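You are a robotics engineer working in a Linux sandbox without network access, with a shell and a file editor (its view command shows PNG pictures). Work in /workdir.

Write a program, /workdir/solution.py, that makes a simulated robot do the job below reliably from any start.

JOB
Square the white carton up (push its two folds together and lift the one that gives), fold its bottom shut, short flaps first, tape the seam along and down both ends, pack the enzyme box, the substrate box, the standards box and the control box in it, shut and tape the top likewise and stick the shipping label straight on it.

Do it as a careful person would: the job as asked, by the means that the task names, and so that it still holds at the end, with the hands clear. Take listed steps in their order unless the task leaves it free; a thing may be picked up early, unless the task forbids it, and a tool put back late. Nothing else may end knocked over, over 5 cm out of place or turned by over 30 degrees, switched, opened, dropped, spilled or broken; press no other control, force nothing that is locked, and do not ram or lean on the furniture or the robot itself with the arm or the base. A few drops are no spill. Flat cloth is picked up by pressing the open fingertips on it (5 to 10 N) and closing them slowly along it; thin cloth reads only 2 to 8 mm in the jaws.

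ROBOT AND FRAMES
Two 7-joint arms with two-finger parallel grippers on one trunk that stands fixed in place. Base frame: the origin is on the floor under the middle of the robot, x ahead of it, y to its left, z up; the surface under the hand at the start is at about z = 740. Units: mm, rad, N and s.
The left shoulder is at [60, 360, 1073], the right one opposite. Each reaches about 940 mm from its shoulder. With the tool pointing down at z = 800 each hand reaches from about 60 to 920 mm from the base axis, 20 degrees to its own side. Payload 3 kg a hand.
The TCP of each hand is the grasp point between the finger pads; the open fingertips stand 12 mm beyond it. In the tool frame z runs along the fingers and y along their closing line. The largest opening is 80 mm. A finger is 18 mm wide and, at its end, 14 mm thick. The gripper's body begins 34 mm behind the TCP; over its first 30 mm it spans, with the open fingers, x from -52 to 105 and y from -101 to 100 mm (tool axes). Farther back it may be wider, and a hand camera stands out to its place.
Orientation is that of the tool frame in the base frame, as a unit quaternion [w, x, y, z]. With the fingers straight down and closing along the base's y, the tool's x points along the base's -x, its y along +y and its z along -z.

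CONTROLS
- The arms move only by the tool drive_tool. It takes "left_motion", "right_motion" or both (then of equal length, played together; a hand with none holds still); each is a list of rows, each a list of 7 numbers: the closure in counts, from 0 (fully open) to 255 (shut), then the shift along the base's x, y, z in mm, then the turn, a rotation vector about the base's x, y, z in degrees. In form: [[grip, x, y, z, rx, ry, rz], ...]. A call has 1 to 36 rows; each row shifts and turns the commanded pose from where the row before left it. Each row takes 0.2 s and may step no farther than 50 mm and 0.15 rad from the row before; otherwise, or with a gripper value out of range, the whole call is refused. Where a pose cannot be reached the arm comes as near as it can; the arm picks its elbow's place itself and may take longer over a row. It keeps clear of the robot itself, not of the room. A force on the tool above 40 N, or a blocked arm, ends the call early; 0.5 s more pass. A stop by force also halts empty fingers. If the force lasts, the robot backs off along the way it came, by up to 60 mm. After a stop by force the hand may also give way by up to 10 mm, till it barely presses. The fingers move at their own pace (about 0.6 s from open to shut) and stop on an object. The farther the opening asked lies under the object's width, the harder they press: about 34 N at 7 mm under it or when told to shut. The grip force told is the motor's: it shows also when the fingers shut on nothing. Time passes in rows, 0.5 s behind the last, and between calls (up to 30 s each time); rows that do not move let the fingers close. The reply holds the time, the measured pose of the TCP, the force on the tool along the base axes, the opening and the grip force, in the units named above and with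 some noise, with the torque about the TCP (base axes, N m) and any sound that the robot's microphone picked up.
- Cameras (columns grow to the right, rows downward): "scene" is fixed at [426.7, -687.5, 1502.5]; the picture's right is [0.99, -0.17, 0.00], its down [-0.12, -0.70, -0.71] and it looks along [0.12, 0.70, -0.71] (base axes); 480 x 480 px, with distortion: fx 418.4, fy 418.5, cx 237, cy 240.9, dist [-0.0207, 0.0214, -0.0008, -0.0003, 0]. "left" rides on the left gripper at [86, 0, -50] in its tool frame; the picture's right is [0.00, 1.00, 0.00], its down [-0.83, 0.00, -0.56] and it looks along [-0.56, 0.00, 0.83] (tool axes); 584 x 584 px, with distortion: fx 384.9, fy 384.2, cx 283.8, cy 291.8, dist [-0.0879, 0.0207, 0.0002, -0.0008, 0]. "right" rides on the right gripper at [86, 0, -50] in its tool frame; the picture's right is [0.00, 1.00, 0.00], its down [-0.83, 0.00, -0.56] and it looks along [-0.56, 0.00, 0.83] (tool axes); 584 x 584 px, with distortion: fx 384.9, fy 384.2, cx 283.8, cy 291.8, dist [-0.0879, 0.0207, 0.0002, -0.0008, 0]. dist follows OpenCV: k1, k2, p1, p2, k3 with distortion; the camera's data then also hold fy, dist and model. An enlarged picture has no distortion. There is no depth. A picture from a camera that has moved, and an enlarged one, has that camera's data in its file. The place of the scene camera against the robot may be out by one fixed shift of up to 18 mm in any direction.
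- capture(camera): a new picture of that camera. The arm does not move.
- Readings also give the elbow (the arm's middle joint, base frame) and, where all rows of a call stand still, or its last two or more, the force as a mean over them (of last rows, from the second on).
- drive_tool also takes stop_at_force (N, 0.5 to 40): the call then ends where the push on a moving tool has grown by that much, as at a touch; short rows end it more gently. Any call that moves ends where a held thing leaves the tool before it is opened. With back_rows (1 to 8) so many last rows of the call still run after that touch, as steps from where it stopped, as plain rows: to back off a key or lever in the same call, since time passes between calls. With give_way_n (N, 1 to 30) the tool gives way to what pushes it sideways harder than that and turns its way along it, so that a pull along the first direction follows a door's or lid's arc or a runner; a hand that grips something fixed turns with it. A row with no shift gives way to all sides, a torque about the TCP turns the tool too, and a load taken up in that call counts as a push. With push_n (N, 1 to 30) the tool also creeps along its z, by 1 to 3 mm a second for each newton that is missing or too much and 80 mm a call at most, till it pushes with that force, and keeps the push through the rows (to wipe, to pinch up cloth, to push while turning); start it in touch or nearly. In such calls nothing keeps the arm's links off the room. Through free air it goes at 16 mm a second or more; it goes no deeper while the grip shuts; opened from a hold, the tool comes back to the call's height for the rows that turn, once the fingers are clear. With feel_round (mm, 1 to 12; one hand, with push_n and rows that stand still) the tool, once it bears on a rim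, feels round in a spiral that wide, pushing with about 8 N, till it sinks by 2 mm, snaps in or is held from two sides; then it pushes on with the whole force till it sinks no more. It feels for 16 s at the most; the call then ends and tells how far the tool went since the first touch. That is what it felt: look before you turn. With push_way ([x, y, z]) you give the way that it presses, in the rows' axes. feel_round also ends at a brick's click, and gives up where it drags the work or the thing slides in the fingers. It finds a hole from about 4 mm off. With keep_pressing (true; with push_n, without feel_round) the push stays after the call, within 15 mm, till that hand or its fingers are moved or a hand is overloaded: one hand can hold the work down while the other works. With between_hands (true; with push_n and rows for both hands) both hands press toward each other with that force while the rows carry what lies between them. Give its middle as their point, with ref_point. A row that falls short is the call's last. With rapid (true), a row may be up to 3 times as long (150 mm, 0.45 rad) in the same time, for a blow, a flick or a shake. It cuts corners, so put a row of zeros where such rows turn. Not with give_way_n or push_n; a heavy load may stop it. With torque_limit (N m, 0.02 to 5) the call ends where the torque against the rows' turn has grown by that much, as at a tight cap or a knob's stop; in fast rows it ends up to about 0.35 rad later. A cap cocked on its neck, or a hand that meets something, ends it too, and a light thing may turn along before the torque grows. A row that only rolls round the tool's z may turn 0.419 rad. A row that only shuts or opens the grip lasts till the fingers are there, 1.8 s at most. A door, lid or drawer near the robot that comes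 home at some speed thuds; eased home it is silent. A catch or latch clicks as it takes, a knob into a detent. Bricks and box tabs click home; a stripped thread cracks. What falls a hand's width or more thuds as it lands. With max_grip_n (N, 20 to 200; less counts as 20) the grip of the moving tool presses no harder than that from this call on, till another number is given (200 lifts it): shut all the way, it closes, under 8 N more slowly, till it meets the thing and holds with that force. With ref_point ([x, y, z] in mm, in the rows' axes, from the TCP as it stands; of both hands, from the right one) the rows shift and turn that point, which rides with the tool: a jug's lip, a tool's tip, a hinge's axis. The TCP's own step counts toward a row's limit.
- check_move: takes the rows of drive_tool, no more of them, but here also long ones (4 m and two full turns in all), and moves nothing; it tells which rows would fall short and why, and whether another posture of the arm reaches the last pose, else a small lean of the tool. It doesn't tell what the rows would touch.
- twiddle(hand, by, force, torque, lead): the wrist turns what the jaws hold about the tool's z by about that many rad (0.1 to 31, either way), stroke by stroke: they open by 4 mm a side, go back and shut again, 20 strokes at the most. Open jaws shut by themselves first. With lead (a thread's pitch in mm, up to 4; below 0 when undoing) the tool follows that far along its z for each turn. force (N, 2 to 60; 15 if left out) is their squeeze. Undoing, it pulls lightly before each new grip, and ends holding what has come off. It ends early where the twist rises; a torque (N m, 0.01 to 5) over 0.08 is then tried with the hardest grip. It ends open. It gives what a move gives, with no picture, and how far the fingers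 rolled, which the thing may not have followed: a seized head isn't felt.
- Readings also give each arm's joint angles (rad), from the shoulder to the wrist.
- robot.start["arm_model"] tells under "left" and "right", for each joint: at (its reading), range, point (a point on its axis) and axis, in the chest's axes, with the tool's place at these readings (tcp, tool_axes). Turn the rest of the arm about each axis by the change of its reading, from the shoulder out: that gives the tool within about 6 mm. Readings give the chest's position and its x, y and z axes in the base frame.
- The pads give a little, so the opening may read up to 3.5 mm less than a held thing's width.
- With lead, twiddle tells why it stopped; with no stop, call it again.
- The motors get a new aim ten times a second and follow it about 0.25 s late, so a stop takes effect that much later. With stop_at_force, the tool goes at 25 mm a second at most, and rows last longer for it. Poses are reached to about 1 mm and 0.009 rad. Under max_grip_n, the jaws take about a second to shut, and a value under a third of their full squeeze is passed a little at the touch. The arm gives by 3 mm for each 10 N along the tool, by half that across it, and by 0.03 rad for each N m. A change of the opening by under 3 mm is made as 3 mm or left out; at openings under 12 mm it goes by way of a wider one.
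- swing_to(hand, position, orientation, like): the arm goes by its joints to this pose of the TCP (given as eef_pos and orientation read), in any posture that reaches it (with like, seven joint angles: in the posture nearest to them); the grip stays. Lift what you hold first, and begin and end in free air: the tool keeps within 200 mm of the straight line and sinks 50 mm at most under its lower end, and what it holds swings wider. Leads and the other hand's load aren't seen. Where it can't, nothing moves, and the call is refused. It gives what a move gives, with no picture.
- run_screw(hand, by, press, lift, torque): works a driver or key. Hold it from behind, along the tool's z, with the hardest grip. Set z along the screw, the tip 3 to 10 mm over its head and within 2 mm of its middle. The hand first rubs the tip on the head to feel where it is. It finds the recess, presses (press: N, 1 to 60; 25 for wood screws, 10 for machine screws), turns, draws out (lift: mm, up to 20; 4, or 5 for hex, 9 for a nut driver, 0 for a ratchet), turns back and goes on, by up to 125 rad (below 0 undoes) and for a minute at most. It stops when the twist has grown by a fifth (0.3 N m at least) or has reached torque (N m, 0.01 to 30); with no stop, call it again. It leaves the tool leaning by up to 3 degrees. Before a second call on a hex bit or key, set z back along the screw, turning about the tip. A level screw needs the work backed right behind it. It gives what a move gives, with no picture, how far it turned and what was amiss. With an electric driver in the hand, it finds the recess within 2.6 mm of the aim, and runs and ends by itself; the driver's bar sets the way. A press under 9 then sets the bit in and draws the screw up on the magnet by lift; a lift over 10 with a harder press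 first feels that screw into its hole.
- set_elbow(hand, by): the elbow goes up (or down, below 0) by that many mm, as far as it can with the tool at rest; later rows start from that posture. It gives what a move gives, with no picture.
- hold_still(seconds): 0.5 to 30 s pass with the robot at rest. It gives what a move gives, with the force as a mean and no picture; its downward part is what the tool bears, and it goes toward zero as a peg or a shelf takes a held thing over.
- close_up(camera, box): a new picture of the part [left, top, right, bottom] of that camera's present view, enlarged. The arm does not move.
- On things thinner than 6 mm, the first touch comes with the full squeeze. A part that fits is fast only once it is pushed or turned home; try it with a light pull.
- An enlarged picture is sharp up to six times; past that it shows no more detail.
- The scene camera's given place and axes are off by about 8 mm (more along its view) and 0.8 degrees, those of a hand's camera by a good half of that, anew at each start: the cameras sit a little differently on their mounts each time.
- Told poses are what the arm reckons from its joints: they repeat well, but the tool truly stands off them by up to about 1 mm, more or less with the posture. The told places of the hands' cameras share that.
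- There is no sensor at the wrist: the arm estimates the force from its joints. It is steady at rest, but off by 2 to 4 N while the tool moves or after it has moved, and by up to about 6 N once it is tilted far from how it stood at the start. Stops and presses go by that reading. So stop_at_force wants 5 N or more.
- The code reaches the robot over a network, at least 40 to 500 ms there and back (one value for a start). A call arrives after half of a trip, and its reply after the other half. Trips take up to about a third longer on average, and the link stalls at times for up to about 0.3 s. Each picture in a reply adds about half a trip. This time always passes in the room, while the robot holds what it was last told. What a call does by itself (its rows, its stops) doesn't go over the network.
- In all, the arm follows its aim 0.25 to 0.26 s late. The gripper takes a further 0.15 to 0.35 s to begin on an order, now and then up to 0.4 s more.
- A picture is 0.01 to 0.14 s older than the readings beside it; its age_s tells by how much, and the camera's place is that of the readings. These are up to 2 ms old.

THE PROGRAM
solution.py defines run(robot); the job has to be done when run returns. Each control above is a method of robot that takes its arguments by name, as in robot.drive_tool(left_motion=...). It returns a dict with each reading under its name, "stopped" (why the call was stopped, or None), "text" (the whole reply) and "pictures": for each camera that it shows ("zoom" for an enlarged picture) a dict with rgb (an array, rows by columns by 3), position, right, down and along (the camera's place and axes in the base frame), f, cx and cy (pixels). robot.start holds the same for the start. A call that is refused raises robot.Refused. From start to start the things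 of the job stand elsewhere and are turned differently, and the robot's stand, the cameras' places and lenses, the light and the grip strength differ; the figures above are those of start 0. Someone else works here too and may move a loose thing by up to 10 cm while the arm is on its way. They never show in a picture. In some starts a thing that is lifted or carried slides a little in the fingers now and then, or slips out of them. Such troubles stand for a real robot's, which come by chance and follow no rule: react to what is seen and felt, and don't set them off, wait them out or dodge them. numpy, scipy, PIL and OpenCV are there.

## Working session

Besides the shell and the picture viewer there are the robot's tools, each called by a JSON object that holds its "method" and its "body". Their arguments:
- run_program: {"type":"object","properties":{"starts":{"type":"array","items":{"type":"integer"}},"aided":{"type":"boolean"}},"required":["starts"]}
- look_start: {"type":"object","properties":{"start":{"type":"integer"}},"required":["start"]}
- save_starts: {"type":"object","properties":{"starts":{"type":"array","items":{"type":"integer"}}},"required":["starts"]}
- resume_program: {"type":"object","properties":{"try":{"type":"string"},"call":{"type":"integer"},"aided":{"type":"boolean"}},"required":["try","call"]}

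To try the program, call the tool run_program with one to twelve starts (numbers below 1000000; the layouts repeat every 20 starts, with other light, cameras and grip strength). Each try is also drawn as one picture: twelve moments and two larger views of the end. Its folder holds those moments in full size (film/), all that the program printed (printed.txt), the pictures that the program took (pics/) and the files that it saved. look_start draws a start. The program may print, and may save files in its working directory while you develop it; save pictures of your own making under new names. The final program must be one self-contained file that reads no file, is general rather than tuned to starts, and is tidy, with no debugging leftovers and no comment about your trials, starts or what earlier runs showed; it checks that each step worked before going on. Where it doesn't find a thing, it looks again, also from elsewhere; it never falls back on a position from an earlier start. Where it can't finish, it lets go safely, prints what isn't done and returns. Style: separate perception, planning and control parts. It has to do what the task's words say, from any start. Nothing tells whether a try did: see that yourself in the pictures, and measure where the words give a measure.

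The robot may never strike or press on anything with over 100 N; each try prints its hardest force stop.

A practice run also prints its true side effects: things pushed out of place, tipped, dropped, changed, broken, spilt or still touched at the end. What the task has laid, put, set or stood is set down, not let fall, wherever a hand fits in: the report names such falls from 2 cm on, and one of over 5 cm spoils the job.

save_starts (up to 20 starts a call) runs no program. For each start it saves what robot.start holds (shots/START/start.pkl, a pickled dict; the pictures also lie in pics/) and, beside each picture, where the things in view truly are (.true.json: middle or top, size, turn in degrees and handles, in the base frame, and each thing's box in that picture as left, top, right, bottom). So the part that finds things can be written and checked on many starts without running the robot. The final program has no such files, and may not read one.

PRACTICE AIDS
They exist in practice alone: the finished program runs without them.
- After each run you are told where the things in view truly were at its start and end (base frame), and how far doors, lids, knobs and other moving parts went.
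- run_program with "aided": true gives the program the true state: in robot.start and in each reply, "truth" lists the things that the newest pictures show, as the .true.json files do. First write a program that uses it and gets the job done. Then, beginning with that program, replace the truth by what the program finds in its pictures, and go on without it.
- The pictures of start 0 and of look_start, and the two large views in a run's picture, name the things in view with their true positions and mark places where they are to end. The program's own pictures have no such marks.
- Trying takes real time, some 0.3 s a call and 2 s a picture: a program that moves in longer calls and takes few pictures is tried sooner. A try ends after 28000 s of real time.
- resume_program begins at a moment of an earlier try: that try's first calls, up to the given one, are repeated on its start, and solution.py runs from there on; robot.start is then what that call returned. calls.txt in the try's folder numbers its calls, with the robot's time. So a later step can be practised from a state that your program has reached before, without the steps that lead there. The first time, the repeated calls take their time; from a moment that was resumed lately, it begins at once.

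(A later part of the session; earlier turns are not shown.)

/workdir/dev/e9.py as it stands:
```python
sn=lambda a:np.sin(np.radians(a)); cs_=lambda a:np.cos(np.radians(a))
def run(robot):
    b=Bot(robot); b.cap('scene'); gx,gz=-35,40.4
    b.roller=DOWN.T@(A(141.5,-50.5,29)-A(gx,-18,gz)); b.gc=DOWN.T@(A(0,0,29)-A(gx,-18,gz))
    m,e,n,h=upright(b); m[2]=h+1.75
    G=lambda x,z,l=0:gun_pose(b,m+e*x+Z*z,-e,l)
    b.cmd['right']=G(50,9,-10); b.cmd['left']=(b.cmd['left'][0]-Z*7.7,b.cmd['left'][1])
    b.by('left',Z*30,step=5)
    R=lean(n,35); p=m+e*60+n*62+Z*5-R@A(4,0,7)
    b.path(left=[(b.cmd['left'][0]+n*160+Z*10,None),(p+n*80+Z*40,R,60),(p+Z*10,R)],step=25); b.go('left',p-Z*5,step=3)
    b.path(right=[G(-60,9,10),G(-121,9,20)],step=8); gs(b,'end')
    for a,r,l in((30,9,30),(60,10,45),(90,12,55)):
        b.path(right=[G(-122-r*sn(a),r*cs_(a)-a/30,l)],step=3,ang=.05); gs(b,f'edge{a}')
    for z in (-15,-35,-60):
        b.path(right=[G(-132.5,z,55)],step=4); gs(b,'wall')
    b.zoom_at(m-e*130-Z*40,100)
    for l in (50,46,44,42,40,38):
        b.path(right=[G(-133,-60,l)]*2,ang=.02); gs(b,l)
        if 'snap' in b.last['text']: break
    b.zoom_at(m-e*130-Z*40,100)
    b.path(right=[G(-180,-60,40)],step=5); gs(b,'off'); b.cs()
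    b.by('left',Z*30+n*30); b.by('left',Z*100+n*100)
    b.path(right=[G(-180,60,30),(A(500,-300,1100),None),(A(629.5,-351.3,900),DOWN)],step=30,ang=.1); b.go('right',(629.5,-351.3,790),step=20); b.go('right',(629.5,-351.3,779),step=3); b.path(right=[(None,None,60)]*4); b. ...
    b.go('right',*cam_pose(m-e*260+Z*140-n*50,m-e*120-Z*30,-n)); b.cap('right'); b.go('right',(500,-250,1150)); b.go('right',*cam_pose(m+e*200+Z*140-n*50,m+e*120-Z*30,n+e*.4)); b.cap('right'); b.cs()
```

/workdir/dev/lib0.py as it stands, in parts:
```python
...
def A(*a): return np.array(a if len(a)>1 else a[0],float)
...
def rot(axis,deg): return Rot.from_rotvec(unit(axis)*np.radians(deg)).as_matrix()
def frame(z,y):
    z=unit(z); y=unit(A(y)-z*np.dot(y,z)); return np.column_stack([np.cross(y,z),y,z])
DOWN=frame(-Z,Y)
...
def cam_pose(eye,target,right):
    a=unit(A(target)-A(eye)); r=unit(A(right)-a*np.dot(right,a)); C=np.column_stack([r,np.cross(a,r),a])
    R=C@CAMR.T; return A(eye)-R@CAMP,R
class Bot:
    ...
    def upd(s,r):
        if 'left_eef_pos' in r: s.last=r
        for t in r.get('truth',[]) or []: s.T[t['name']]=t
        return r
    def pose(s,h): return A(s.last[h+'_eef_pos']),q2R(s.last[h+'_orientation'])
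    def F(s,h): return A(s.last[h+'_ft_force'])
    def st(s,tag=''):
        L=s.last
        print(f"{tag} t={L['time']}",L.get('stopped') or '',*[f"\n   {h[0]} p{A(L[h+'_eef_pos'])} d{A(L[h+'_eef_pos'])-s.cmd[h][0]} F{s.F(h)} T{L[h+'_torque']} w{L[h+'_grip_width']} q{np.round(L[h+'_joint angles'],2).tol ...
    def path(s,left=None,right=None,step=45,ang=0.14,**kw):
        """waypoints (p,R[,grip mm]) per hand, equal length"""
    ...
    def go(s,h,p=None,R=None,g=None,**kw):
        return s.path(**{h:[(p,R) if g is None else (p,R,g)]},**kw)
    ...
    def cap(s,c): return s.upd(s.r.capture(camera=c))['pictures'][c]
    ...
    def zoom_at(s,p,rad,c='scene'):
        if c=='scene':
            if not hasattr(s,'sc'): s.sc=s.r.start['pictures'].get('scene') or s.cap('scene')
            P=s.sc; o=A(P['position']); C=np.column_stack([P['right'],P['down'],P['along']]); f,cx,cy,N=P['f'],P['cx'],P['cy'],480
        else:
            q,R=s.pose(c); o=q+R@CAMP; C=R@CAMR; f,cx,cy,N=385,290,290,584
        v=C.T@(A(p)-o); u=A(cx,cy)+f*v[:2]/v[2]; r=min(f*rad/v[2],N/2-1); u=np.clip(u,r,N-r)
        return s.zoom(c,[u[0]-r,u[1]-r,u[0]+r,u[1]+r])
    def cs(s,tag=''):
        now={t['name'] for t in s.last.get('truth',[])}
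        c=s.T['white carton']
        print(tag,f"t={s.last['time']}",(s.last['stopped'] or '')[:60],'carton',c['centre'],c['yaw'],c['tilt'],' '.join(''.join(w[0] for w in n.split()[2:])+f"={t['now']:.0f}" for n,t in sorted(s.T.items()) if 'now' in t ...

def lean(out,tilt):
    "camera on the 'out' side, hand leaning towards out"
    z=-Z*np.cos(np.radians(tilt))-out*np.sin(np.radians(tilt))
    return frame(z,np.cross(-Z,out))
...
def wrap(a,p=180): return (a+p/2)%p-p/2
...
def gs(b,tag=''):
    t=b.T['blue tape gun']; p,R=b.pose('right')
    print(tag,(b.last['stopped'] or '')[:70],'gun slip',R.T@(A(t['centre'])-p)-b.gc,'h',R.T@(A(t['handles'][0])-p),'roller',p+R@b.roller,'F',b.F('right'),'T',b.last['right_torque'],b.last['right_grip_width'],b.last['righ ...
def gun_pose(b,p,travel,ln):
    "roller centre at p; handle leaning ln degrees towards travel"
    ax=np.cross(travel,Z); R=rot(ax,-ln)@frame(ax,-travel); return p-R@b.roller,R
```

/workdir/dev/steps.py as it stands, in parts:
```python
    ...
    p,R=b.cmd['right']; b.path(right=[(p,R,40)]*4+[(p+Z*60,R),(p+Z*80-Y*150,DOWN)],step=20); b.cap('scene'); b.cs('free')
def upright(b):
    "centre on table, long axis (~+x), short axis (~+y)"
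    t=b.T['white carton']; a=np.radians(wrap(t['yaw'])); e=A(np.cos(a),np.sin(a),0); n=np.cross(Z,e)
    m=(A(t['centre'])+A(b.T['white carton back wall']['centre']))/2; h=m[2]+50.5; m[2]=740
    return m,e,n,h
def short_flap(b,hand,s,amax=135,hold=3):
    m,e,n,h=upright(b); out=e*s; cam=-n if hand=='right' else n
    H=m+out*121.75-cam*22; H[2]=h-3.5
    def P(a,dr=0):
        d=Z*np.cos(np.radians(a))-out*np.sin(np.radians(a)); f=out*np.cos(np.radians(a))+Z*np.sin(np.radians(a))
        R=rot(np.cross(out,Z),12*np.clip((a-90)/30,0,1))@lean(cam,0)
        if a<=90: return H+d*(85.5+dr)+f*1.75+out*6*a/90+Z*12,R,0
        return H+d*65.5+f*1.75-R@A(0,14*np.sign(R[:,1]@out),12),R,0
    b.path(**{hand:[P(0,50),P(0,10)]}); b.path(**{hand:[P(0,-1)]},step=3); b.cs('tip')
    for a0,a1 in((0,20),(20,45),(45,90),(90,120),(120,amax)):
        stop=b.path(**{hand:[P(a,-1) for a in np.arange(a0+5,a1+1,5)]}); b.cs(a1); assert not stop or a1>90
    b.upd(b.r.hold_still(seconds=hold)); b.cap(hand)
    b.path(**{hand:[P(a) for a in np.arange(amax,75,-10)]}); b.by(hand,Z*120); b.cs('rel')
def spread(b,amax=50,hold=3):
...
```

{"method": "resume_program", "body": {"try": "022_start12", "call": 135, "aided": true}}

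```text
start 12: the program ran to its end; ended at 404 s after 31 calls; force stops 0; side effects: none; picture: runs/024_start12/film.png
truly, at the start (base frame, mm): white carton middle [581.0, 90.0, 742.0], turned -93.0 degrees; enzyme box middle [472.0, 345.0, 758.0], turned 0.0 degrees; white carton inside top [537.0, 92.0, 828.0], turned -93.0 degrees; substrate box middle [620.0, 319.0, 759.0], turned 176.0 degrees; standards box middle [734.0, 297.0, 757.0], turned 45.0 degrees; control box middle [542.0, 499.0, 756.0], turned -172.0 degrees; white carton back top flap middle [666.0, -85.0, 752.0], turned to 0.0 degrees (shut 90.0, open 0.0); white carton back wall middle [572.0, -80.0, 752.0], turned to 178.0 degrees (shut 90.0, open 0.0); leaflet middle [885.0, -17.0, 873.0], turned -89.0 degrees; blue tape gun middle [664.0, -334.0, 769.0], turned 0.0 degrees; white carton left bottom flap middle [494.0, 130.0, 749.0], turned to 0.0 degrees (shut 90.0, open 0.0); white carton left wall middle [583.0, 125.0, 749.0], turned to 2.0 degrees (shut 90.0, open 0.0); white carton back bottom flap middle [478.0, -75.0, 752.0], turned to 0.0 degrees (shut 90.0, open 0.0); white carton front bottom flap middle [488.0, 95.0, 742.0], turned to 0.0 degrees (shut 90.0, open 0.0); white carton front top flap middle [675.0, 85.0, 742.0], turned to 0.0 degrees (shut 90.0, open 0.0); white carton left top flap middle [673.0, 120.0, 749.0], turned to 0.0 degrees (shut 90.0, open 0.0)
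truly, at the end (base frame, mm): white carton middle [539.0, 141.0, 876.0], turned -175.0 degrees; enzyme box middle [551.0, 520.0, 758.0], turned 0.0 degrees; white carton inside top [547.0, 55.0, 921.0], turned -175.0 degrees; substrate box middle [640.0, 520.0, 759.0], turned -180.0 degrees; standards box middle [729.0, 520.0, 757.0], turned 0.0 degrees; control box middle [460.0, 520.0, 756.0], turned -180.0 degrees; white carton front bottom flap middle [543.0, 98.0, 927.0], turned to 90.4 degrees (shut 90.0, open 0.0); white carton left bottom flap middle [623.0, 63.0, 921.0], turned to 92.8 degrees (shut 90.0, open 0.0); white carton back bottom flap middle [547.0, 11.0, 927.0], turned to 90.1 degrees (shut 90.0, open 0.0); white carton back wall middle [551.0, -32.0, 876.0], turned to 91.4 degrees (shut 90.0, open 0.0); white carton left wall middle [667.0, 66.0, 876.0], turned to 88.6 degrees (shut 90.0, open 0.0); white carton right bottom flap middle [467.0, 46.0, 922.0], turned to 91.1 degrees (shut 90.0, open 0.0); leaflet middle [885.0, -17.0, 873.0], turned -89.0 degrees; white carton front top flap middle [539.0, 140.0, 783.0], turned to 1.8 degrees (shut 90.0, open 0.0); white carton back top flap middle [551.0, -33.0, 783.0], turned to -1.3 degrees (shut 90.0, open 0.0); white carton left top flap middle [667.0, 66.0, 787.0], turned to -0.1 degrees (shut 90.0, open 0.0)
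truly, parts that move: white carton back top flap turns from 90 (shut) to 0 (open) degrees: 0 at the start, -1.3 to 0 on the way, -1.3 at the end; white carton back wall turns from 90 (shut) to 0 (open) degrees: 178 at the start, 91.4 to 178 on the way, 91.4 at the end; white carton left bottom flap turns from 90 (shut) to 0 (open) degrees: 0 at the start, 0 to 92.8 on the way, 92.8 at the end; white carton left wall turns from 90 (shut) to 0 (open) degrees: 2 at the start, 2 to 88.6 on the way, 88.6 at the end; white carton back bottom flap turns from 90 (shut) to 0 (open) degrees: 0 at the start, 0 to 90.4 on the way, 90.1 at the end; white carton front bottom flap turns from 90 (shut) to 0 (open) degrees: 0 at the start, 0 to 90.4 on the way, 90.4 at the end; white carton front top flap turns from 90 (shut) to 0 (open) degrees: 0 at the start, 0 to 1.8 on the way, 1.8 at the end; white carton left top flap turns from 90 (shut) to 0 (open) degrees: 0 at the start, -0.1 to 0 on the way, -0.1 at the end
end  gun slip [ 0.  -0.9  1. ] h [58.1  0.1 12.8] roller [420.6  38.3 939. ] F [-4.  -0.2  3.4] T [-0.16, 0.54, 0.03] 22.0 34.0 ['heard: rip, rip, rip, rip']
edge30  gun slip [-0.9 -0.4  0.9] h [57.8  0.4 12.1] roller [416.8  36.8 935. ] F [-1.4  0.5 -2.4] T [-0.13, 0.25, 0.08] 22.0 34.0 []
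edge60  gun slip [-0.9 -0.7  0.1] h [57.3  0.3 12.4] roller [412.   37.5 930.5] F [-4.2  0.1 -1.3] T [-0.04, 0.38, 0.05] 22.0 34.1 []
edge90  gun slip [-1.1 -0.9  1. ] h [58.   0.5 12.8] roller [410.4  36.5 924.2] F [-3.2  0.  -2.4] T [-0.17, 0.49, -0.07] 22.0 34.1 ['heard: rip']
wall  gun slip [-1.1 -0.9  1.1] h [57.9 -0.1 12.9] roller [410.6  36.3 911.6] F [-4.1 -0.1 -2.9] T [-0.28, 0.64, 0.11] 22.0 33.8 []
wall  gun slip [-0.9 -0.6  1.1] h [58.1  0.1 12.8] roller [410.5  36.1 891.2] F [-3.9  0.  -2.1] T [-0.28, 0.67, 0.03] 22.0 33.1 []
wall  gun slip [-1.  -0.4  0.8] h [58.   0.3 12.3] roller [410.5  36.3 866.2] F [-4.7  0.1 -2.4] T [-0.36, 0.56, -0.07] 22.0 34.3 []
50  gun slip [-0.1 -0.8  0.4] h [57.8  0.8 12. ] roller [410.8  37.2 867.3] F [-4.6 -0.6 -3.4] T [-0.22, 0.45, -0.2] 22.0 34.2 []
46  gun slip [-0.4 -0.5  0.4] h [57.4  0.1 12.2] roller [410.8  36.2 867.2] F [-4.4  1.  -4.2] T [-0.01, 0.59, -0.1] 22.0 33.8 []
44  gun slip [-0.8 -1.2  0.8] h [58.   0.7 12.5] roller [410.9  36.2 866.9] F [-4.1  0.5 -3.9] T [-0.06, 0.62, -0.21] 22.0 34.1 []
42  gun slip [-1.1 -0.7  0.6] h [58.   0.  12.2] roller [410.7  35.9 867.9] F [-5.6  0.9 -3.6] T [-0.12, 0.57, -0.24] 22.0 34.2 ['heard: snap']
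off  gun slip [-0.4 -0.4  0.2] h [57.7  0.2 12. ] roller [366.4  32.6 868.8] F [-1.3 -1.  -3.4] T [-0.11, 0.08, -0.05] 22.0 34.4 []
 t=373.2  carton [540.0, 136.0, 876.0] -175.0 90 bbf=90 fbf=90 ftf=1 lbf=93 lw=89 rbf=91 rw=89 FL [-1.6 -0.9 18.9] FR [-1.3 -1.  -3.4]
 t=403.5  carton [539.0, 141.0, 876.0] -175.0 90 bbf=90 btf=-1 fbf=90 ftf=2 lbf=93 lw=89 rbf=91 FL [ 0.4 -1.5 -1.2] FR [-2.1 -1.4  0.3]
```

```bash
cd /workdir && F='zoom|right' N=4 ./v 4 440
```

```text
(no output)
```

View /workdir/tmp/m1.jpg

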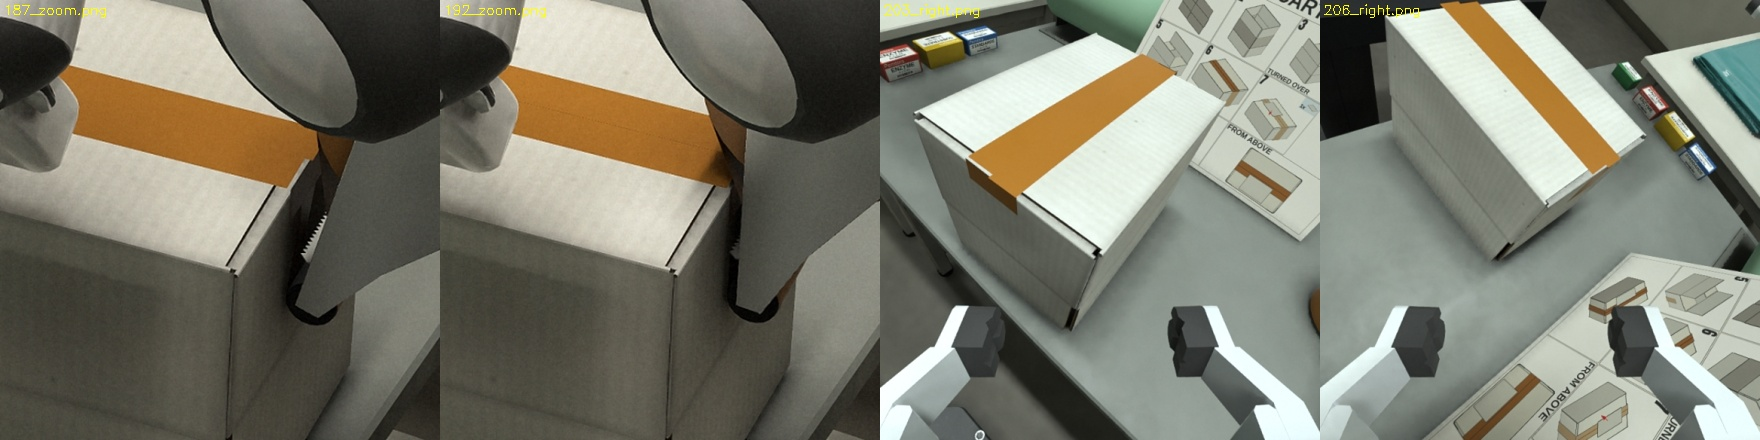

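```bash
cd /workdir
python - <<'E'
s=open('dev/e9.py').read()
s=s.replace("""    for z in (-15,-35,-60):
        b.path(right=[G(-132.5,z,55)],step=4); gs(b,'wall')""","""    for x,z in ((133,-8),(131,-12),(131,-25),(130,-28),(130,-40),(128.5,-43),(128.5,-58),(128.5,-75)):
        b.path(right=[G(-x,z,55)],step=4); gs(b,f'wall {x} {z}')""")
s=s.replace("G(-133,-60,l)","G(-131,-75,l)").replace("(50,46,44,42,40,38)","(46,43,41,38)")
a=s.index("    b.go('right',*cam_pose(m-e*260")
s=s[:a]+"""    b.go('right',*cam_pose(m-e*300+Z*100-n*50,m-e*120-Z*30,-n)); b.cap('right'); b.go('right',(500,-250,1100),DOWN); b.cap('scene'); b.cs()
"""
open('dev/e9.py','w').write(s)
E
./mk lib0.py steps.py e9.py
```

```text
(no output)
```

{"method": "resume_program", "body": {"try": "022_start12", "call": 135, "aided": true}}

```text
start 12: the program ran to its end; ended at 408 s after 35 calls; force stops 0; side effects: none; picture: runs/025_start12/film.png
truly, at the start (base frame, mm): white carton middle [581.0, 90.0, 742.0], turned -93.0 degrees; enzyme box middle [472.0, 345.0, 758.0], turned 0.0 degrees; white carton inside top [537.0, 92.0, 828.0], turned -93.0 degrees; substrate box middle [620.0, 319.0, 759.0], turned 176.0 degrees; standards box middle [734.0, 297.0, 757.0], turned 45.0 degrees; control box middle [542.0, 499.0, 756.0], turned -172.0 degrees; white carton back top flap middle [666.0, -85.0, 752.0], turned to 0.0 degrees (shut 90.0, open 0.0); white carton back wall middle [572.0, -80.0, 752.0], turned to 178.0 degrees (shut 90.0, open 0.0); leaflet middle [885.0, -17.0, 873.0], turned -89.0 degrees; blue tape gun middle [664.0, -334.0, 769.0], turned 0.0 degrees; white carton left bottom flap middle [494.0, 130.0, 749.0], turned to 0.0 degrees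 (shut 90.0, open 0.0); white carton left wall middle [583.0, 125.0, 749.0], turned to 2.0 degrees (shut 90.0, open 0.0); white carton back bottom flap middle [478.0, -75.0, 752.0], turned to 0.0 degrees (shut 90.0, open 0.0); white carton front bottom flap middle [488.0, 95.0, 742.0], turned to 0.0 degrees (shut 90.0, open 0.0); white carton front top flap middle [675.0, 85.0, 742.0], turned to 0.0 degrees (shut 90.0, open 0.0); white carton left top flap middle [673.0, 120.0, 749.0], turned to 0.0 degrees (shut 90.0, open 0.0)
truly, at the end (base frame, mm): white carton middle [540.0, 140.0, 876.0], turned -174.0 degrees; enzyme box middle [551.0, 520.0, 758.0], turned 0.0 degrees; white carton inside top [549.0, 54.0, 921.0], turned -174.0 degrees; substrate box middle [640.0, 520.0, 759.0], turned -180.0 degrees; standards box middle [729.0, 520.0, 757.0], turned 0.0 degrees; control box middle [460.0, 520.0, 756.0], turned -180.0 degrees; shipping label middle [581.0, -517.0, 815.0], turned -72.0 degrees; white carton front bottom flap middle [544.0, 97.0, 927.0], turned to 90.4 degrees (shut 90.0, open 0.0); white carton left bottom flap middle [625.0, 63.0, 921.0], turned to 92.8 degrees (shut 90.0, open 0.0); white carton left wall middle [668.0, 66.0, 876.0], turned to 88.7 degrees (shut 90.0, open 0.0); white carton right bottom flap middle [469.0, 44.0, 922.0], turned to 91.2 degrees (shut 90.0, open 0.0); white carton back bottom flap middle [550.0, 10.0, 927.0], turned to 90.1 degrees (shut 90.0, open 0.0); white carton front top flap middle [540.0, 138.0, 783.0], turned to 1.9 degrees (shut 90.0, open 0.0); white carton right wall middle [426.0, 40.0, 876.0], turned to 88.7 degrees (shut 90.0, open 0.0); blue tape gun middle [667.0, -337.0, 769.0], turned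 0.0 degrees; label feeder middle [606.0, -508.0, 777.0], turned -72.0 degrees
truly, parts that move: white carton back top flap turns from 90 (shut) to 0 (open) degrees: 0 at the start, -2.1 to 0 on the way, -2.1 at the end; white carton back wall turns from 90 (shut) to 0 (open) degrees: 178 at the start, 91.3 to 178 on the way, 91.3 at the end; white carton left bottom flap turns from 90 (shut) to 0 (open) degrees: 0 at the start, 0 to 92.8 on the way, 92.8 at the end; white carton left wall turns from 90 (shut) to 0 (open) degrees: 2 at the start, 2 to 88.7 on the way, 88.7 at the end; white carton back bottom flap turns from 90 (shut) to 0 (open) degrees: 0 at the start, 0 to 90.4 on the way, 90.1 at the end; white carton front bottom flap turns from 90 (shut) to 0 (open) degrees: 0 at the start, 0 to 90.4 on the way, 90.4 at the end; white carton front top flap turns from 90 (shut) to 0 (open) degrees: 0 at the start, 0 to 2.5 on the way, 1.9 at the end; white carton left top flap turns from 90 (shut) to 0 (open) degrees: 0 at the start, 0 to 0 on the way, 0 at the end
]
edge30  gun slip [-0.9 -0.4  0.9] h [57.8  0.4 12.1] roller [416.8  36.8 935. ] F [-1.4  0.5 -2.4] T [-0.13, 0.25, 0.08] 22.0 34.0 []
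edge60  gun slip [-0.9 -0.7  0.1] h [57.3  0.3 12.4] roller [412.   37.5 930.5] F [-4.2  0.1 -1.3] T [-0.04, 0.38, 0.05] 22.0 34.1 []
edge90  gun slip [-0.4 -0.4  0.7] h [58.1  0.1 12.4] roller [410.5  36.5 924.2] F [-3.2 -0.2 -2.8] T [-0.1, 0.5, -0.02] 22.0 34.1 ['heard: rip']
wall 133 -8  gun slip [-0.1 -0.6  1.1] h [57.5  0.3 12.6] roller [410.7  35.9 919.1] F [-4.  -0.5 -3.4] T [-0.13, 0.57, -0.07] 22.0 33.8 []
wall 131 -12  gun slip [-0.6 -1.2  0.7] h [57.6  0.1 12.3] roller [411.1  36.5 914.5] F [-6.5 -1.9 -2. ] T [-0.26, 0.87, -0.16] 22.0 33.5 []
wall 131 -25  gun slip [-0.6 -0.2 -0.1] h [58.4  0.5 11.9] roller [411.4  37.7 901.7] F [-7.2 -1.8 -2.2] T [-0.36, 0.86, -0.06] 22.0 34.7 ['heard: rip']
wall 130 -28  gun slip [-0.7 -0.4  0.2] h [58.3  0.4 12. ] roller [411.6  37.2 899. ] F [-6.9 -1.1 -0.4] T [-0.42, 0.82, 0.0] 22.0 34.3 []
wall 130 -40  gun slip [-0.6 -1.   0.2] h [57.5  0.2 12. ] roller [411.7  37.2 887.2] F [-8.  -0.6 -2.1] T [-0.32, 1.06, -0.02] 22.0 34.0 ['heard: rip']
wall 128.5 -43  gun slip [-0.8 -0.7  0.8] h [57.9  1.  12.5] roller [412.1  36.5 882.8] F [-8.6 -0.4 -1.7] T [-0.37, 1.03, -0.05] 22.0 33.8 []
wall 128.5 -58  gun slip [-0.7 -0.9  0.2] h [57.9  0.9 12.1] roller [412.3  37.2 868.1] F [-7.  -0.7 -2.2] T [-0.2, 0.83, -0.03] 22.0 33.6 []
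wall 128.5 -75  gun slip [-0.3 -0.8  1. ] h [58.4  0.9 12.7] roller [412.6  37.2 850.6] F [-7.8 -0.8 -1.6] T [-0.31, 0.86, -0.03] 22.0 34.1 []
46  gun slip [-0.6 -0.4  0.2] h [58.   1.1 12.2] roller [412.9  36.1 852.4] F [-4.8  0.1 -4.5] T [0.03, 0.51, -0.19] 22.0 33.7 []
43  gun slip [-0.7 -0.5  0.1] h [58.5  0.5 12.9] roller [411.   36.4 853.5] F [-9.9 -1.  -0.9] T [-0.21, 0.47, -0.23] 22.0 33.7 []
41  gun slip [-0.1 -0.9  0.5] h [57.3  0.6 12.3] roller [409.3  37.3 854. ] F [-14.9  -1.2   1.5] T [-0.18, 0.66, -0.53] 22.0 34.0 []
38  gun slip [-0.8 -0.8  0.6] h [57.8  0.8 12.4] roller [406.5  37.6 854.6] F [-18.1  -3.7   4.1] T [-0.22, 0.89, -0.26] 22.0 34.1 []
off  gun slip [-0.9 -0.3  0.9] h [57.9  0.2 13.1] roller [368.   31.7 869.4] F [-1.   0.2 -3.9] T [-0.04, 0.18, -0.16] 22.0 34.5 []
 t=379.1  carton [543.0, 137.0, 876.0] -174.0 90 bbf=90 fbf=90 ftf=2 lbf=93 lw=89 rbf=91 rw=89 FL [ 5.9 -0.9 16.7] FR [-1.   0.2 -3.9]
 t=407.8  carton [540.0, 140.0, 876.0] -174.0 90 bbf=90 fbf=90 ftf=2 lbf=93 lw=89 rbf=91 rw=89 FL [-1.6 -2.3  0.1] FR [-0.8  0.8  0.2]
```

```bash
cd /workdir && F='right' N=1 ./v 1 584; tail -1 runs/025*/calls.txt
```

```text
170 407.9 s capture
```

View /workdir/tmp/m1.jpg

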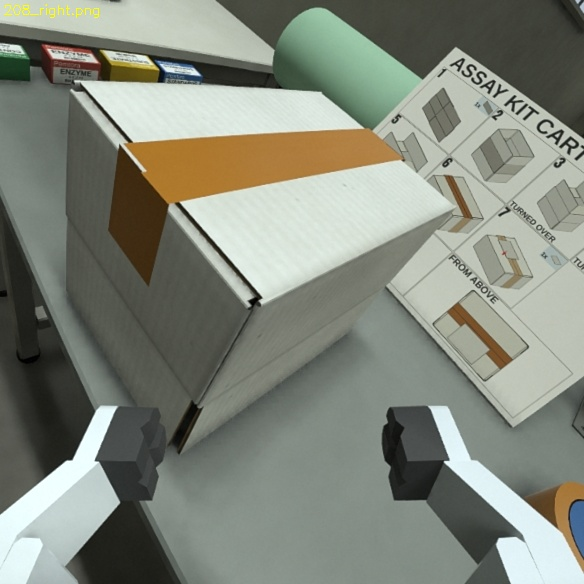

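```bash
cd /workdir && python - <<'E'
s=open('dev/lib0.py').read()
s=s.replace("""        if 'left_eef_pos' in r: s.last=r
""","""        if 'left_eef_pos' in r: s.last=r
        if r.get('heard'): print('  HEARD',r['time'],r['heard'])
""")
open('dev/lib0.py','w').write(s)
E
./mk lib0.py steps.py e9.py
```

```text
(no output)
```

{"method": "resume_program", "body": {"try": "022_start12", "call": 135, "aided": true}}

```text
start 12: the program ran to its end; ended at 408 s after 35 calls; force stops 0; side effects: none; picture: runs/026_start12/film.png
truly, at the start (base frame, mm): white carton middle [581.0, 90.0, 742.0], turned -93.0 degrees; enzyme box middle [472.0, 345.0, 758.0], turned 0.0 degrees; white carton inside top [537.0, 92.0, 828.0], turned -93.0 degrees; substrate box middle [620.0, 319.0, 759.0], turned 176.0 degrees; standards box middle [734.0, 297.0, 757.0], turned 45.0 degrees; control box middle [542.0, 499.0, 756.0], turned -172.0 degrees; white carton back top flap middle [666.0, -85.0, 752.0], turned to 0.0 degrees (shut 90.0, open 0.0); white carton back wall middle [572.0, -80.0, 752.0], turned to 178.0 degrees (shut 90.0, open 0.0); leaflet middle [885.0, -17.0, 873.0], turned -89.0 degrees; blue tape gun middle [664.0, -334.0, 769.0], turned 0.0 degrees; white carton left bottom flap middle [494.0, 130.0, 749.0], turned to 0.0 degrees (shut 90.0, open 0.0); white carton left wall middle [583.0, 125.0, 749.0], turned to 2.0 degrees (shut 90.0, open 0.0); white carton back bottom flap middle [478.0, -75.0, 752.0], turned to 0.0 degrees (shut 90.0, open 0.0); white carton front bottom flap middle [488.0, 95.0, 742.0], turned to 0.0 degrees (shut 90.0, open 0.0); white carton front top flap middle [675.0, 85.0, 742.0], turned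 to 0.0 degrees (shut 90.0, open 0.0); white carton left top flap middle [673.0, 120.0, 749.0], turned to 0.0 degrees (shut 90.0, open 0.0)
truly, at the end (base frame, mm): white carton middle [540.0, 140.0, 876.0], turned -174.0 degrees; enzyme box middle [551.0, 520.0, 758.0], turned 0.0 degrees; white carton inside top [549.0, 54.0, 921.0], turned -174.0 degrees; substrate box middle [640.0, 520.0, 759.0], turned -180.0 degrees; standards box middle [729.0, 520.0, 757.0], turned 0.0 degrees; control box middle [460.0, 520.0, 756.0], turned -180.0 degrees; shipping label middle [581.0, -517.0, 815.0], turned -72.0 degrees; white carton front bottom flap middle [544.0, 97.0, 927.0], turned to 90.4 degrees (shut 90.0, open 0.0); white carton left bottom flap middle [625.0, 63.0, 921.0], turned to 92.8 degrees (shut 90.0, open 0.0); white carton left wall middle [668.0, 66.0, 876.0], turned to 88.7 degrees (shut 90.0, open 0.0); white carton right bottom flap middle [469.0, 44.0, 922.0], turned to 91.2 degrees (shut 90.0, open 0.0); white carton back bottom flap middle [550.0, 10.0, 927.0], turned to 90.1 degrees (shut 90.0, open 0.0); white carton front top flap middle [540.0, 138.0, 783.0], turned to 1.9 degrees (shut 90.0, open 0.0); white carton right wall middle [426.0, 40.0, 876.0], turned to 88.7 degrees (shut 90.0, open 0.0); blue tape gun middle [667.0, -337.0, 769.0], turned 0.0 degrees; label feeder middle [606.0, -508.0, 777.0], turned -72.0 degrees
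truly, parts that move: white carton back top flap turns from 90 (shut) to 0 (open) degrees: 0 at the start, -2.1 to 0 on the way, -2.1 at the end; white carton back wall turns from 90 (shut) to 0 (open) degrees: 178 at the start, 91.3 to 178 on the way, 91.3 at the end; white carton left bottom flap turns from 90 (shut) to 0 (open) degrees: 0 at the start, 0 to 92.8 on the way, 92.8 at the end; white carton left wall turns from 90 (shut) to 0 (open) degrees: 2 at the start, 2 to 88.7 on the way, 88.7 at the end; white carton back bottom flap turns from 90 (shut) to 0 (open) degrees: 0 at the start, 0 to 90.4 on the way, 90.1 at the end; white carton front bottom flap turns from 90 (shut) to 0 (open) degrees: 0 at the start, 0 to 90.4 on the way, 90.4 at the end; white carton front top flap turns from 90 (shut) to 0 (open) degrees: 0 at the start, 0 to 2.5 on the way, 1.9 at the end; white carton left top flap turns from 90 (shut) to 0 (open) degrees: 0 at the start, 0 to 0 on the way, 0 at the end
8 935. ] F [-1.4  0.5 -2.4] T [-0.13, 0.25, 0.08] 22.0 34.0 []
edge60  gun slip [-0.9 -0.7  0.1] h [57.3  0.3 12.4] roller [412.   37.5 930.5] F [-4.2  0.1 -1.3] T [-0.04, 0.38, 0.05] 22.0 34.1 []
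  HEARD 358.1 rip
edge90  gun slip [-0.4 -0.4  0.7] h [58.1  0.1 12.4] roller [410.5  36.5 924.2] F [-3.2 -0.2 -2.8] T [-0.1, 0.5, -0.02] 22.0 34.1 ['heard: rip']
wall 133 -8  gun slip [-0.1 -0.6  1.1] h [57.5  0.3 12.6] roller [410.7  35.9 919.1] F [-4.  -0.5 -3.4] T [-0.13, 0.57, -0.07] 22.0 33.8 []
wall 131 -12  gun slip [-0.6 -1.2  0.7] h [57.6  0.1 12.3] roller [411.1  36.5 914.5] F [-6.5 -1.9 -2. ] T [-0.26, 0.87, -0.16] 22.0 33.5 []
  HEARD 361.9 rip
wall 131 -25  gun slip [-0.6 -0.2 -0.1] h [58.4  0.5 11.9] roller [411.4  37.7 901.7] F [-7.2 -1.8 -2.2] T [-0.36, 0.86, -0.06] 22.0 34.7 ['heard: rip']
wall 130 -28  gun slip [-0.7 -0.4  0.2] h [58.3  0.4 12. ] roller [411.6  37.2 899. ] F [-6.9 -1.1 -0.4] T [-0.42, 0.82, 0.0] 22.0 34.3 []
  HEARD 364.0 rip
wall 130 -40  gun slip [-0.6 -1.   0.2] h [57.5  0.2 12. ] roller [411.7  37.2 887.2] F [-8.  -0.6 -2.1] T [-0.32, 1.06, -0.02] 22.0 34.0 ['heard: rip']
wall 128.5 -43  gun slip [-0.8 -0.7  0.8] h [57.9  1.  12.5] roller [412.1  36.5 882.8] F [-8.6 -0.4 -1.7] T [-0.37, 1.03, -0.05] 22.0 33.8 []
wall 128.5 -58  gun slip [-0.7 -0.9  0.2] h [57.9  0.9 12.1] roller [412.3  37.2 868.1] F [-7.  -0.7 -2.2] T [-0.2, 0.83, -0.03] 22.0 33.6 []
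wall 128.5 -75  gun slip [-0.3 -0.8  1. ] h [58.4  0.9 12.7] roller [412.6  37.2 850.6] F [-7.8 -0.8 -1.6] T [-0.31, 0.86, -0.03] 22.0 34.1 []
46  gun slip [-0.6 -0.4  0.2] h [58.   1.1 12.2] roller [412.9  36.1 852.4] F [-4.8  0.1 -4.5] T [0.03, 0.51, -0.19] 22.0 33.7 []
43  gun slip [-0.7 -0.5  0.1] h [58.5  0.5 12.9] roller [411.   36.4 853.5] F [-9.9 -1.  -0.9] T [-0.21, 0.47, -0.23] 22.0 33.7 []
41  gun slip [-0.1 -0.9  0.5] h [57.3  0.6 12.3] roller [409.3  37.3 854. ] F [-14.9  -1.2   1.5] T [-0.18, 0.66, -0.53] 22.0 34.0 []
38  gun slip [-0.8 -0.8  0.6] h [57.8  0.8 12.4] roller [406.5  37.6 854.6] F [-18.1  -3.7   4.1] T [-0.22, 0.89, -0.26] 22.0 34.1 []
off  gun slip [-0.9 -0.3  0.9] h [57.9  0.2 13.1] roller [368.   31.7 869.4] F [-1.   0.2 -3.9] T [-0.04, 0.18, -0.16] 22.0 34.5 []
 t=379.1  carton [543.0, 137.0, 876.0] -174.0 90 bbf=90 fbf=90 ftf=2 lbf=93 lw=89 rbf=91 rw=89 FL [ 5.9 -0.9 16.7] FR [-1.   0.2 -3.9]
  HEARD 390.3 snap
 t=407.8  carton [540.0, 140.0, 876.0] -174.0 90 bbf=90 fbf=90 ftf=2 lbf=93 lw=89 rbf=91 rw=89 FL [-1.6 -2.3  0.1] FR [-0.8  0.8  0.2]
```

```bash
cd /workdir && grep -E " 36[45]\.[0-9] s" runs/026*/calls.txt; cat > dev/e10.py <<'E'
def run(robot):
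    b=Bot(robot); b.cap('scene'); gx,gz=-35,40.4
    b.roller=DOWN.T@(A(141.5,-50.5,29)-A(gx,-18,gz)); b.gc=DOWN.T@(A(0,0,29)-A(gx,-18,gz))
    m,e,n,h=upright(b); m[2]=h+1.75
    G=lambda x,z,l=0:gun_pose(b,m+e*x+Z*z,-e,l)
    for z in (-48,-60,-70,-80,-86,-92):
        b.path(right=[G(-132,z,52)],step=4)
        for l in (46,43,41):
            b.path(right=[G(-134,z,l)]*3,ang=.02); print(z,l,b.F('right'))
            if 'snap' in b.last['text']: b.zoom_at(m-e*130-Z*40,100); return
E
./mk lib0.py steps.py e10.py
```

```text
148 364.0 s drive_tool
149 364.9 s drive_tool
```

{"method": "resume_program", "body": {"try": "026_start12", "call": 149, "aided": true}}

```text
start 12: the program crashed; ended at 365 s after 1 calls; force stops 0; side effects: kit carton front bottom is still touched; tape gun is still touched; picture: runs/027_start12/film.png
truly, at the start (base frame, mm): white carton middle [581.0, 90.0, 742.0], turned -93.0 degrees; enzyme box middle [472.0, 345.0, 758.0], turned 0.0 degrees; white carton inside top [537.0, 92.0, 828.0], turned -93.0 degrees; substrate box middle [620.0, 319.0, 759.0], turned 176.0 degrees; standards box middle [734.0, 297.0, 757.0], turned 45.0 degrees; control box middle [542.0, 499.0, 756.0], turned -172.0 degrees; white carton back top flap middle [666.0, -85.0, 752.0], turned to 0.0 degrees (shut 90.0, open 0.0); white carton back wall middle [572.0, -80.0, 752.0], turned to 178.0 degrees (shut 90.0, open 0.0); leaflet middle [885.0, -17.0, 873.0], turned -89.0 degrees; blue tape gun middle [664.0, -334.0, 769.0], turned 0.0 degrees; white carton left bottom flap middle [494.0, 130.0, 749.0], turned to 0.0 degrees (shut 90.0, open 0.0); white carton left wall middle [583.0, 125.0, 749.0], turned to 2.0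 degrees (shut 90.0, open 0.0); white carton back bottom flap middle [478.0, -75.0, 752.0], turned to 0.0 degrees (shut 90.0, open 0.0); white carton front bottom flap middle [488.0, 95.0, 742.0], turned to 0.0 degrees (shut 90.0, open 0.0); white carton front top flap middle [675.0, 85.0, 742.0], turned to 0.0 degrees (shut 90.0, open 0.0); white carton left top flap middle [673.0, 120.0, 749.0], turned to 0.0 degrees (shut 90.0, open 0.0)
truly, at the end (base frame, mm): white carton middle [541.0, 136.0, 876.0], turned -175.0 degrees; enzyme box middle [551.0, 520.0, 758.0], turned 0.0 degrees; white carton inside top [549.0, 49.0, 921.0], turned -175.0 degrees; substrate box middle [640.0, 520.0, 759.0], turned -180.0 degrees; standards box middle [729.0, 520.0, 757.0], turned 0.0 degrees; control box middle [460.0, 520.0, 756.0], turned -180.0 degrees; shipping label middle [581.0, -517.0, 815.0], turned -72.0 degrees; white carton front bottom flap middle [545.0, 93.0, 927.0], turned to 90.4 degrees (shut 90.0, open 0.0); blue tape gun middle [328.0, 30.0, 1006.0], turned 5.0 degrees; white carton left bottom flap middle [625.0, 57.0, 921.0], turned to 92.8 degrees (shut 90.0, open 0.0); white carton left wall middle [668.0, 60.0, 876.0], turned to 88.6 degrees (shut 90.0, open 0.0); white carton back bottom flap middle [549.0, 5.0, 927.0], turned to 90.2 degrees (shut 90.0, open 0.0); white carton right bottom flap middle [469.0, 41.0, 922.0], turned to 91.2 degrees (shut 90.0, open 0.0); white carton front top flap middle [541.0, 134.0, 783.0], turned to 1.4 degrees (shut 90.0, open 0.0); white carton right wall middle [426.0, 38.0, 877.0], turned to 88.6 degrees (shut 90.0, open 0.0); white carton right top flap middle [426.0, 38.0, 787.0], turned to 0.2 degrees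 (shut 90.0, open 0.0)
truly, parts that move: white carton back top flap turns from 90 (shut) to 0 (open) degrees: 0 at the start, 0 to 0 on the way, 0 at the end; white carton back wall turns from 90 (shut) to 0 (open) degrees: 178 at the start, 178 to 178 on the way, 178 at the end; white carton left bottom flap turns from 90 (shut) to 0 (open) degrees: 0 at the start, 0 to 92.8 on the way, 92.8 at the end; white carton left wall turns from 90 (shut) to 0 (open) degrees: 2 at the start, 2 to 88.6 on the way, 88.6 at the end; white carton back bottom flap turns from 90 (shut) to 0 (open) degrees: 0 at the start, 0 to 90.4 on the way, 90.2 at the end; white carton front bottom flap turns from 90 (shut) to 0 (open) degrees: 0 at the start, 0 to 90.4 on the way, 90.4 at the end; white carton front top flap turns from 90 (shut) to 0 (open) degrees: 0 at the start, 0 to 1.4 on the way, 1.4 at the end; white carton left top flap turns from 90 (shut) to 0 (open) degrees: 0 at the start, 0 to 0 on the way, 0 at the end
Traceback (most recent call last):
  File "solution.py", line 184, in run
    m,e,n,h=upright(b); m[2]=h+1.75
            ~~~~~~~^^^
  File "solution.py", line 141, in upright
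    m=(A(t['centre'])+A(b.T['white carton back wall']['centre']))/2; h=m[2]+50.5; m[2]=740
                        ~~~^^^^^^^^^^^^^^^^^^^^^^^^^^
KeyError: 'white carton back wall'
```

```bash
cd /workdir && sed -i "s/^    m,e,n,h=upright(b); m\[2\]=h+1.75/    b.T['white carton back wall']={'centre':[550.5,-38,876]}; m,e,n,h=upright(b); m[2]=h+1.75/" dev/e10.py && ./mk lib0.py steps.py e10.py
```

```text
(no output)
```

{"method": "resume_program", "body": {"try": "026_start12", "call": 149, "aided": true}}

```text
start 12: the program ran to its end; ended at 373 s after 7 calls; force stops 0; side effects: kit carton front bottom is still touched; tape gun is still touched; picture: runs/028_start12/film.png
truly, at the start (base frame, mm): white carton middle [581.0, 90.0, 742.0], turned -93.0 degrees; enzyme box middle [472.0, 345.0, 758.0], turned 0.0 degrees; white carton inside top [537.0, 92.0, 828.0], turned -93.0 degrees; substrate box middle [620.0, 319.0, 759.0], turned 176.0 degrees; standards box middle [734.0, 297.0, 757.0], turned 45.0 degrees; control box middle [542.0, 499.0, 756.0], turned -172.0 degrees; white carton back top flap middle [666.0, -85.0, 752.0], turned to 0.0 degrees (shut 90.0, open 0.0); white carton back wall middle [572.0, -80.0, 752.0], turned to 178.0 degrees (shut 90.0, open 0.0); leaflet middle [885.0, -17.0, 873.0], turned -89.0 degrees; blue tape gun middle [664.0, -334.0, 769.0], turned 0.0 degrees; white carton left bottom flap middle [494.0, 130.0, 749.0], turned to 0.0 degrees (shut 90.0, open 0.0); white carton left wall middle [583.0, 125.0, 749.0], turned to 2.0 degrees (shut 90.0, open 0.0); white carton back bottom flap middle [478.0, -75.0, 752.0], turned to 0.0 degrees (shut 90.0, open 0.0); white carton front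 bottom flap middle [488.0, 95.0, 742.0], turned to 0.0 degrees (shut 90.0, open 0.0); white carton front top flap middle [675.0, 85.0, 742.0], turned to 0.0 degrees (shut 90.0, open 0.0); white carton left top flap middle [673.0, 120.0, 749.0], turned to 0.0 degrees (shut 90.0, open 0.0)
truly, at the end (base frame, mm): white carton middle [541.0, 136.0, 876.0], turned -175.0 degrees; enzyme box middle [551.0, 520.0, 758.0], turned 0.0 degrees; substrate box middle [640.0, 520.0, 759.0], turned -180.0 degrees; standards box middle [729.0, 520.0, 757.0], turned 0.0 degrees; control box middle [460.0, 520.0, 756.0], turned -180.0 degrees; shipping label middle [581.0, -517.0, 815.0], turned -72.0 degrees; white carton front bottom flap middle [545.0, 93.0, 927.0], turned to 90.4 degrees (shut 90.0, open 0.0); blue tape gun middle [359.0, 34.0, 1019.0], turned 4.0 degrees; white carton left wall middle [668.0, 60.0, 876.0], turned to 88.7 degrees (shut 90.0, open 0.0); white carton back bottom flap middle [549.0, 6.0, 927.0], turned to 90.2 degrees (shut 90.0, open 0.0); white carton right bottom flap middle [469.0, 41.0, 922.0], turned to 91.2 degrees (shut 90.0, open 0.0); white carton front top flap middle [541.0, 135.0, 783.0], turned to 1.5 degrees (shut 90.0, open 0.0); white carton left top flap middle [668.0, 60.0, 786.0], turned to -0.1 degrees (shut 90.0, open 0.0); white carton right wall middle [426.0, 38.0, 876.0], turned to 88.7 degrees (shut 90.0, open 0.0); white carton right top flap middle [426.0, 38.0, 787.0], turned to 0.2 degrees (shut 90.0, open 0.0); leaflet middle [885.0, -17.0, 873.0], turned -89.0 degrees
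truly, parts that move: white carton back top flap turns from 90 (shut) to 0 (open) degrees: 0 at the start, 0 to 0 on the way, 0 at the end; white carton back wall turns from 90 (shut) to 0 (open) degrees: 178 at the start, 178 to 178 on the way, 178 at the end; white carton left bottom flap turns from 90 (shut) to 0 (open) degrees: 0 at the start, 0 to 0 on the way, 0 at the end; white carton left wall turns from 90 (shut) to 0 (open) degrees: 2 at the start, 2 to 88.7 on the way, 88.7 at the end; white carton back bottom flap turns from 90 (shut) to 0 (open) degrees: 0 at the start, 0 to 90.2 on the way, 90.2 at the end; white carton front bottom flap turns from 90 (shut) to 0 (open) degrees: 0 at the start, 0 to 90.4 on the way, 90.4 at the end; white carton front top flap turns from 90 (shut) to 0 (open) degrees: 0 at the start, 0 to 1.5 on the way, 1.5 at the end; white carton left top flap turns from 90 (shut) to 0 (open) degrees: 0 at the start, -0.1 to 0 on the way, -0.1 at the end
-48 46 [-5.8 -0.6 -3.3]
-48 43 [-4.2 -0.5 -2.5]
  HEARD 371.9 snap
-48 41 [-6.5 -1.  -3.3]
```

```bash
cd /workdir
python - <<'E'
s=open('dev/steps.py').read()
a=s.index("def upright"); c=s.index("def short_flap")
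s=s[:a]+'''sn=lambda a:np.sin(np.radians(a)); cs_=lambda a:np.cos(np.radians(a))
def upright(b):
    "centre on table, long axis (~+x), short axis (~+y)"
    t=b.T['white carton']; a=np.radians(wrap(t['yaw'])); e=A(np.cos(a),np.sin(a),0); n=np.cross(Z,e)
    now={t['name'] for t in b.last.get('truth',[])}; f=A(t['centre']); m=A(b.T['white carton inside']['top']); s=np.sign((m-f)@n); m=f+s*n*86.75
    for w in('left','right'):
        if f'white carton {w} wall' in now: d=(A(b.T[f'white carton {w} wall']['centre'])-m)@e; m=m+e*(d-np.sign(d)*121.75); break
    h=m[2]+50.5; m[2]=740
    return m,e,n,h
'''+s[c:]
open('dev/steps.py','w').write(s)
E
cat > dev/e11.py <<'E'
def flip(b,q):
    m,e,n,h=upright(b); c0=m+Z*109; c1=A(*q,820); Q=Rot.from_matrix(frame(Z,n).T).as_rotvec()
    def P(out,c,phi,gap,k=0):
        t=20*cs_(phi); R=rot(n,phi)@lean(out,90-t); W=Rot.from_rotvec(Q*k).as_matrix()
        return c+W@(out*(88.5+5+gap)-R@A(-4*np.clip(t/3,-1,1)*-1*0,0,7)+out*4*abs(sn(t))),W@R,80
    both=lambda L,**k:b.path(left=[P(n,*x) for x in L],right=[P(-n,*x) for x in L],**k)
    both([(c0+Z*150,0,70),(c0,0,30)]); b.st(); both([(c0,0,4)],step=10); both([(c0,0,-3.5)],step=2); b.cs('squeezed')
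    up=(c0+c1)/2; up[2]=925
    both([(c0+Z*30,0,-3.5)]+[(np.array([np.interp(p,(0,40,130,180),v) for v in zip(c0+Z*30,up,up,c1+Z*25)]),p,-3.5,p/180) for p in range(6,91,6)],step=15); b.cs('90'); b.cap('scene')
    both([(np.array([np.interp(p,(0,40,130,180),v) for v in zip(c0+Z*30,up,up,c1+Z*25)]),p,-3.5,p/180) for p in range(96,181,6)],step=15); b.cs('180')
    both([(c1-Z*.5,180,-3.5,1)],step=4); b.cs('down'); b.st(); b.cap('scene')
    both([(c1,180,10,1)],step=4); both([(c1+Z*30,180,80,1),(c1+Z*200,180,140,1)]); both([(c1+Z*200,p,140,1) for p in (120,60,0)]); b.cs('free')
def run(robot):
    b=Bot(robot); b.cap('scene'); flip(b,(540,50)); spread(b,72,.5); b.go('right',(500,-250,1100),DOWN); b.go('left',(550,450,1050),DOWN); b.cap('scene'); b.cs()
E
./mk lib0.py steps.py e11.py
```

```text
(no output)
```

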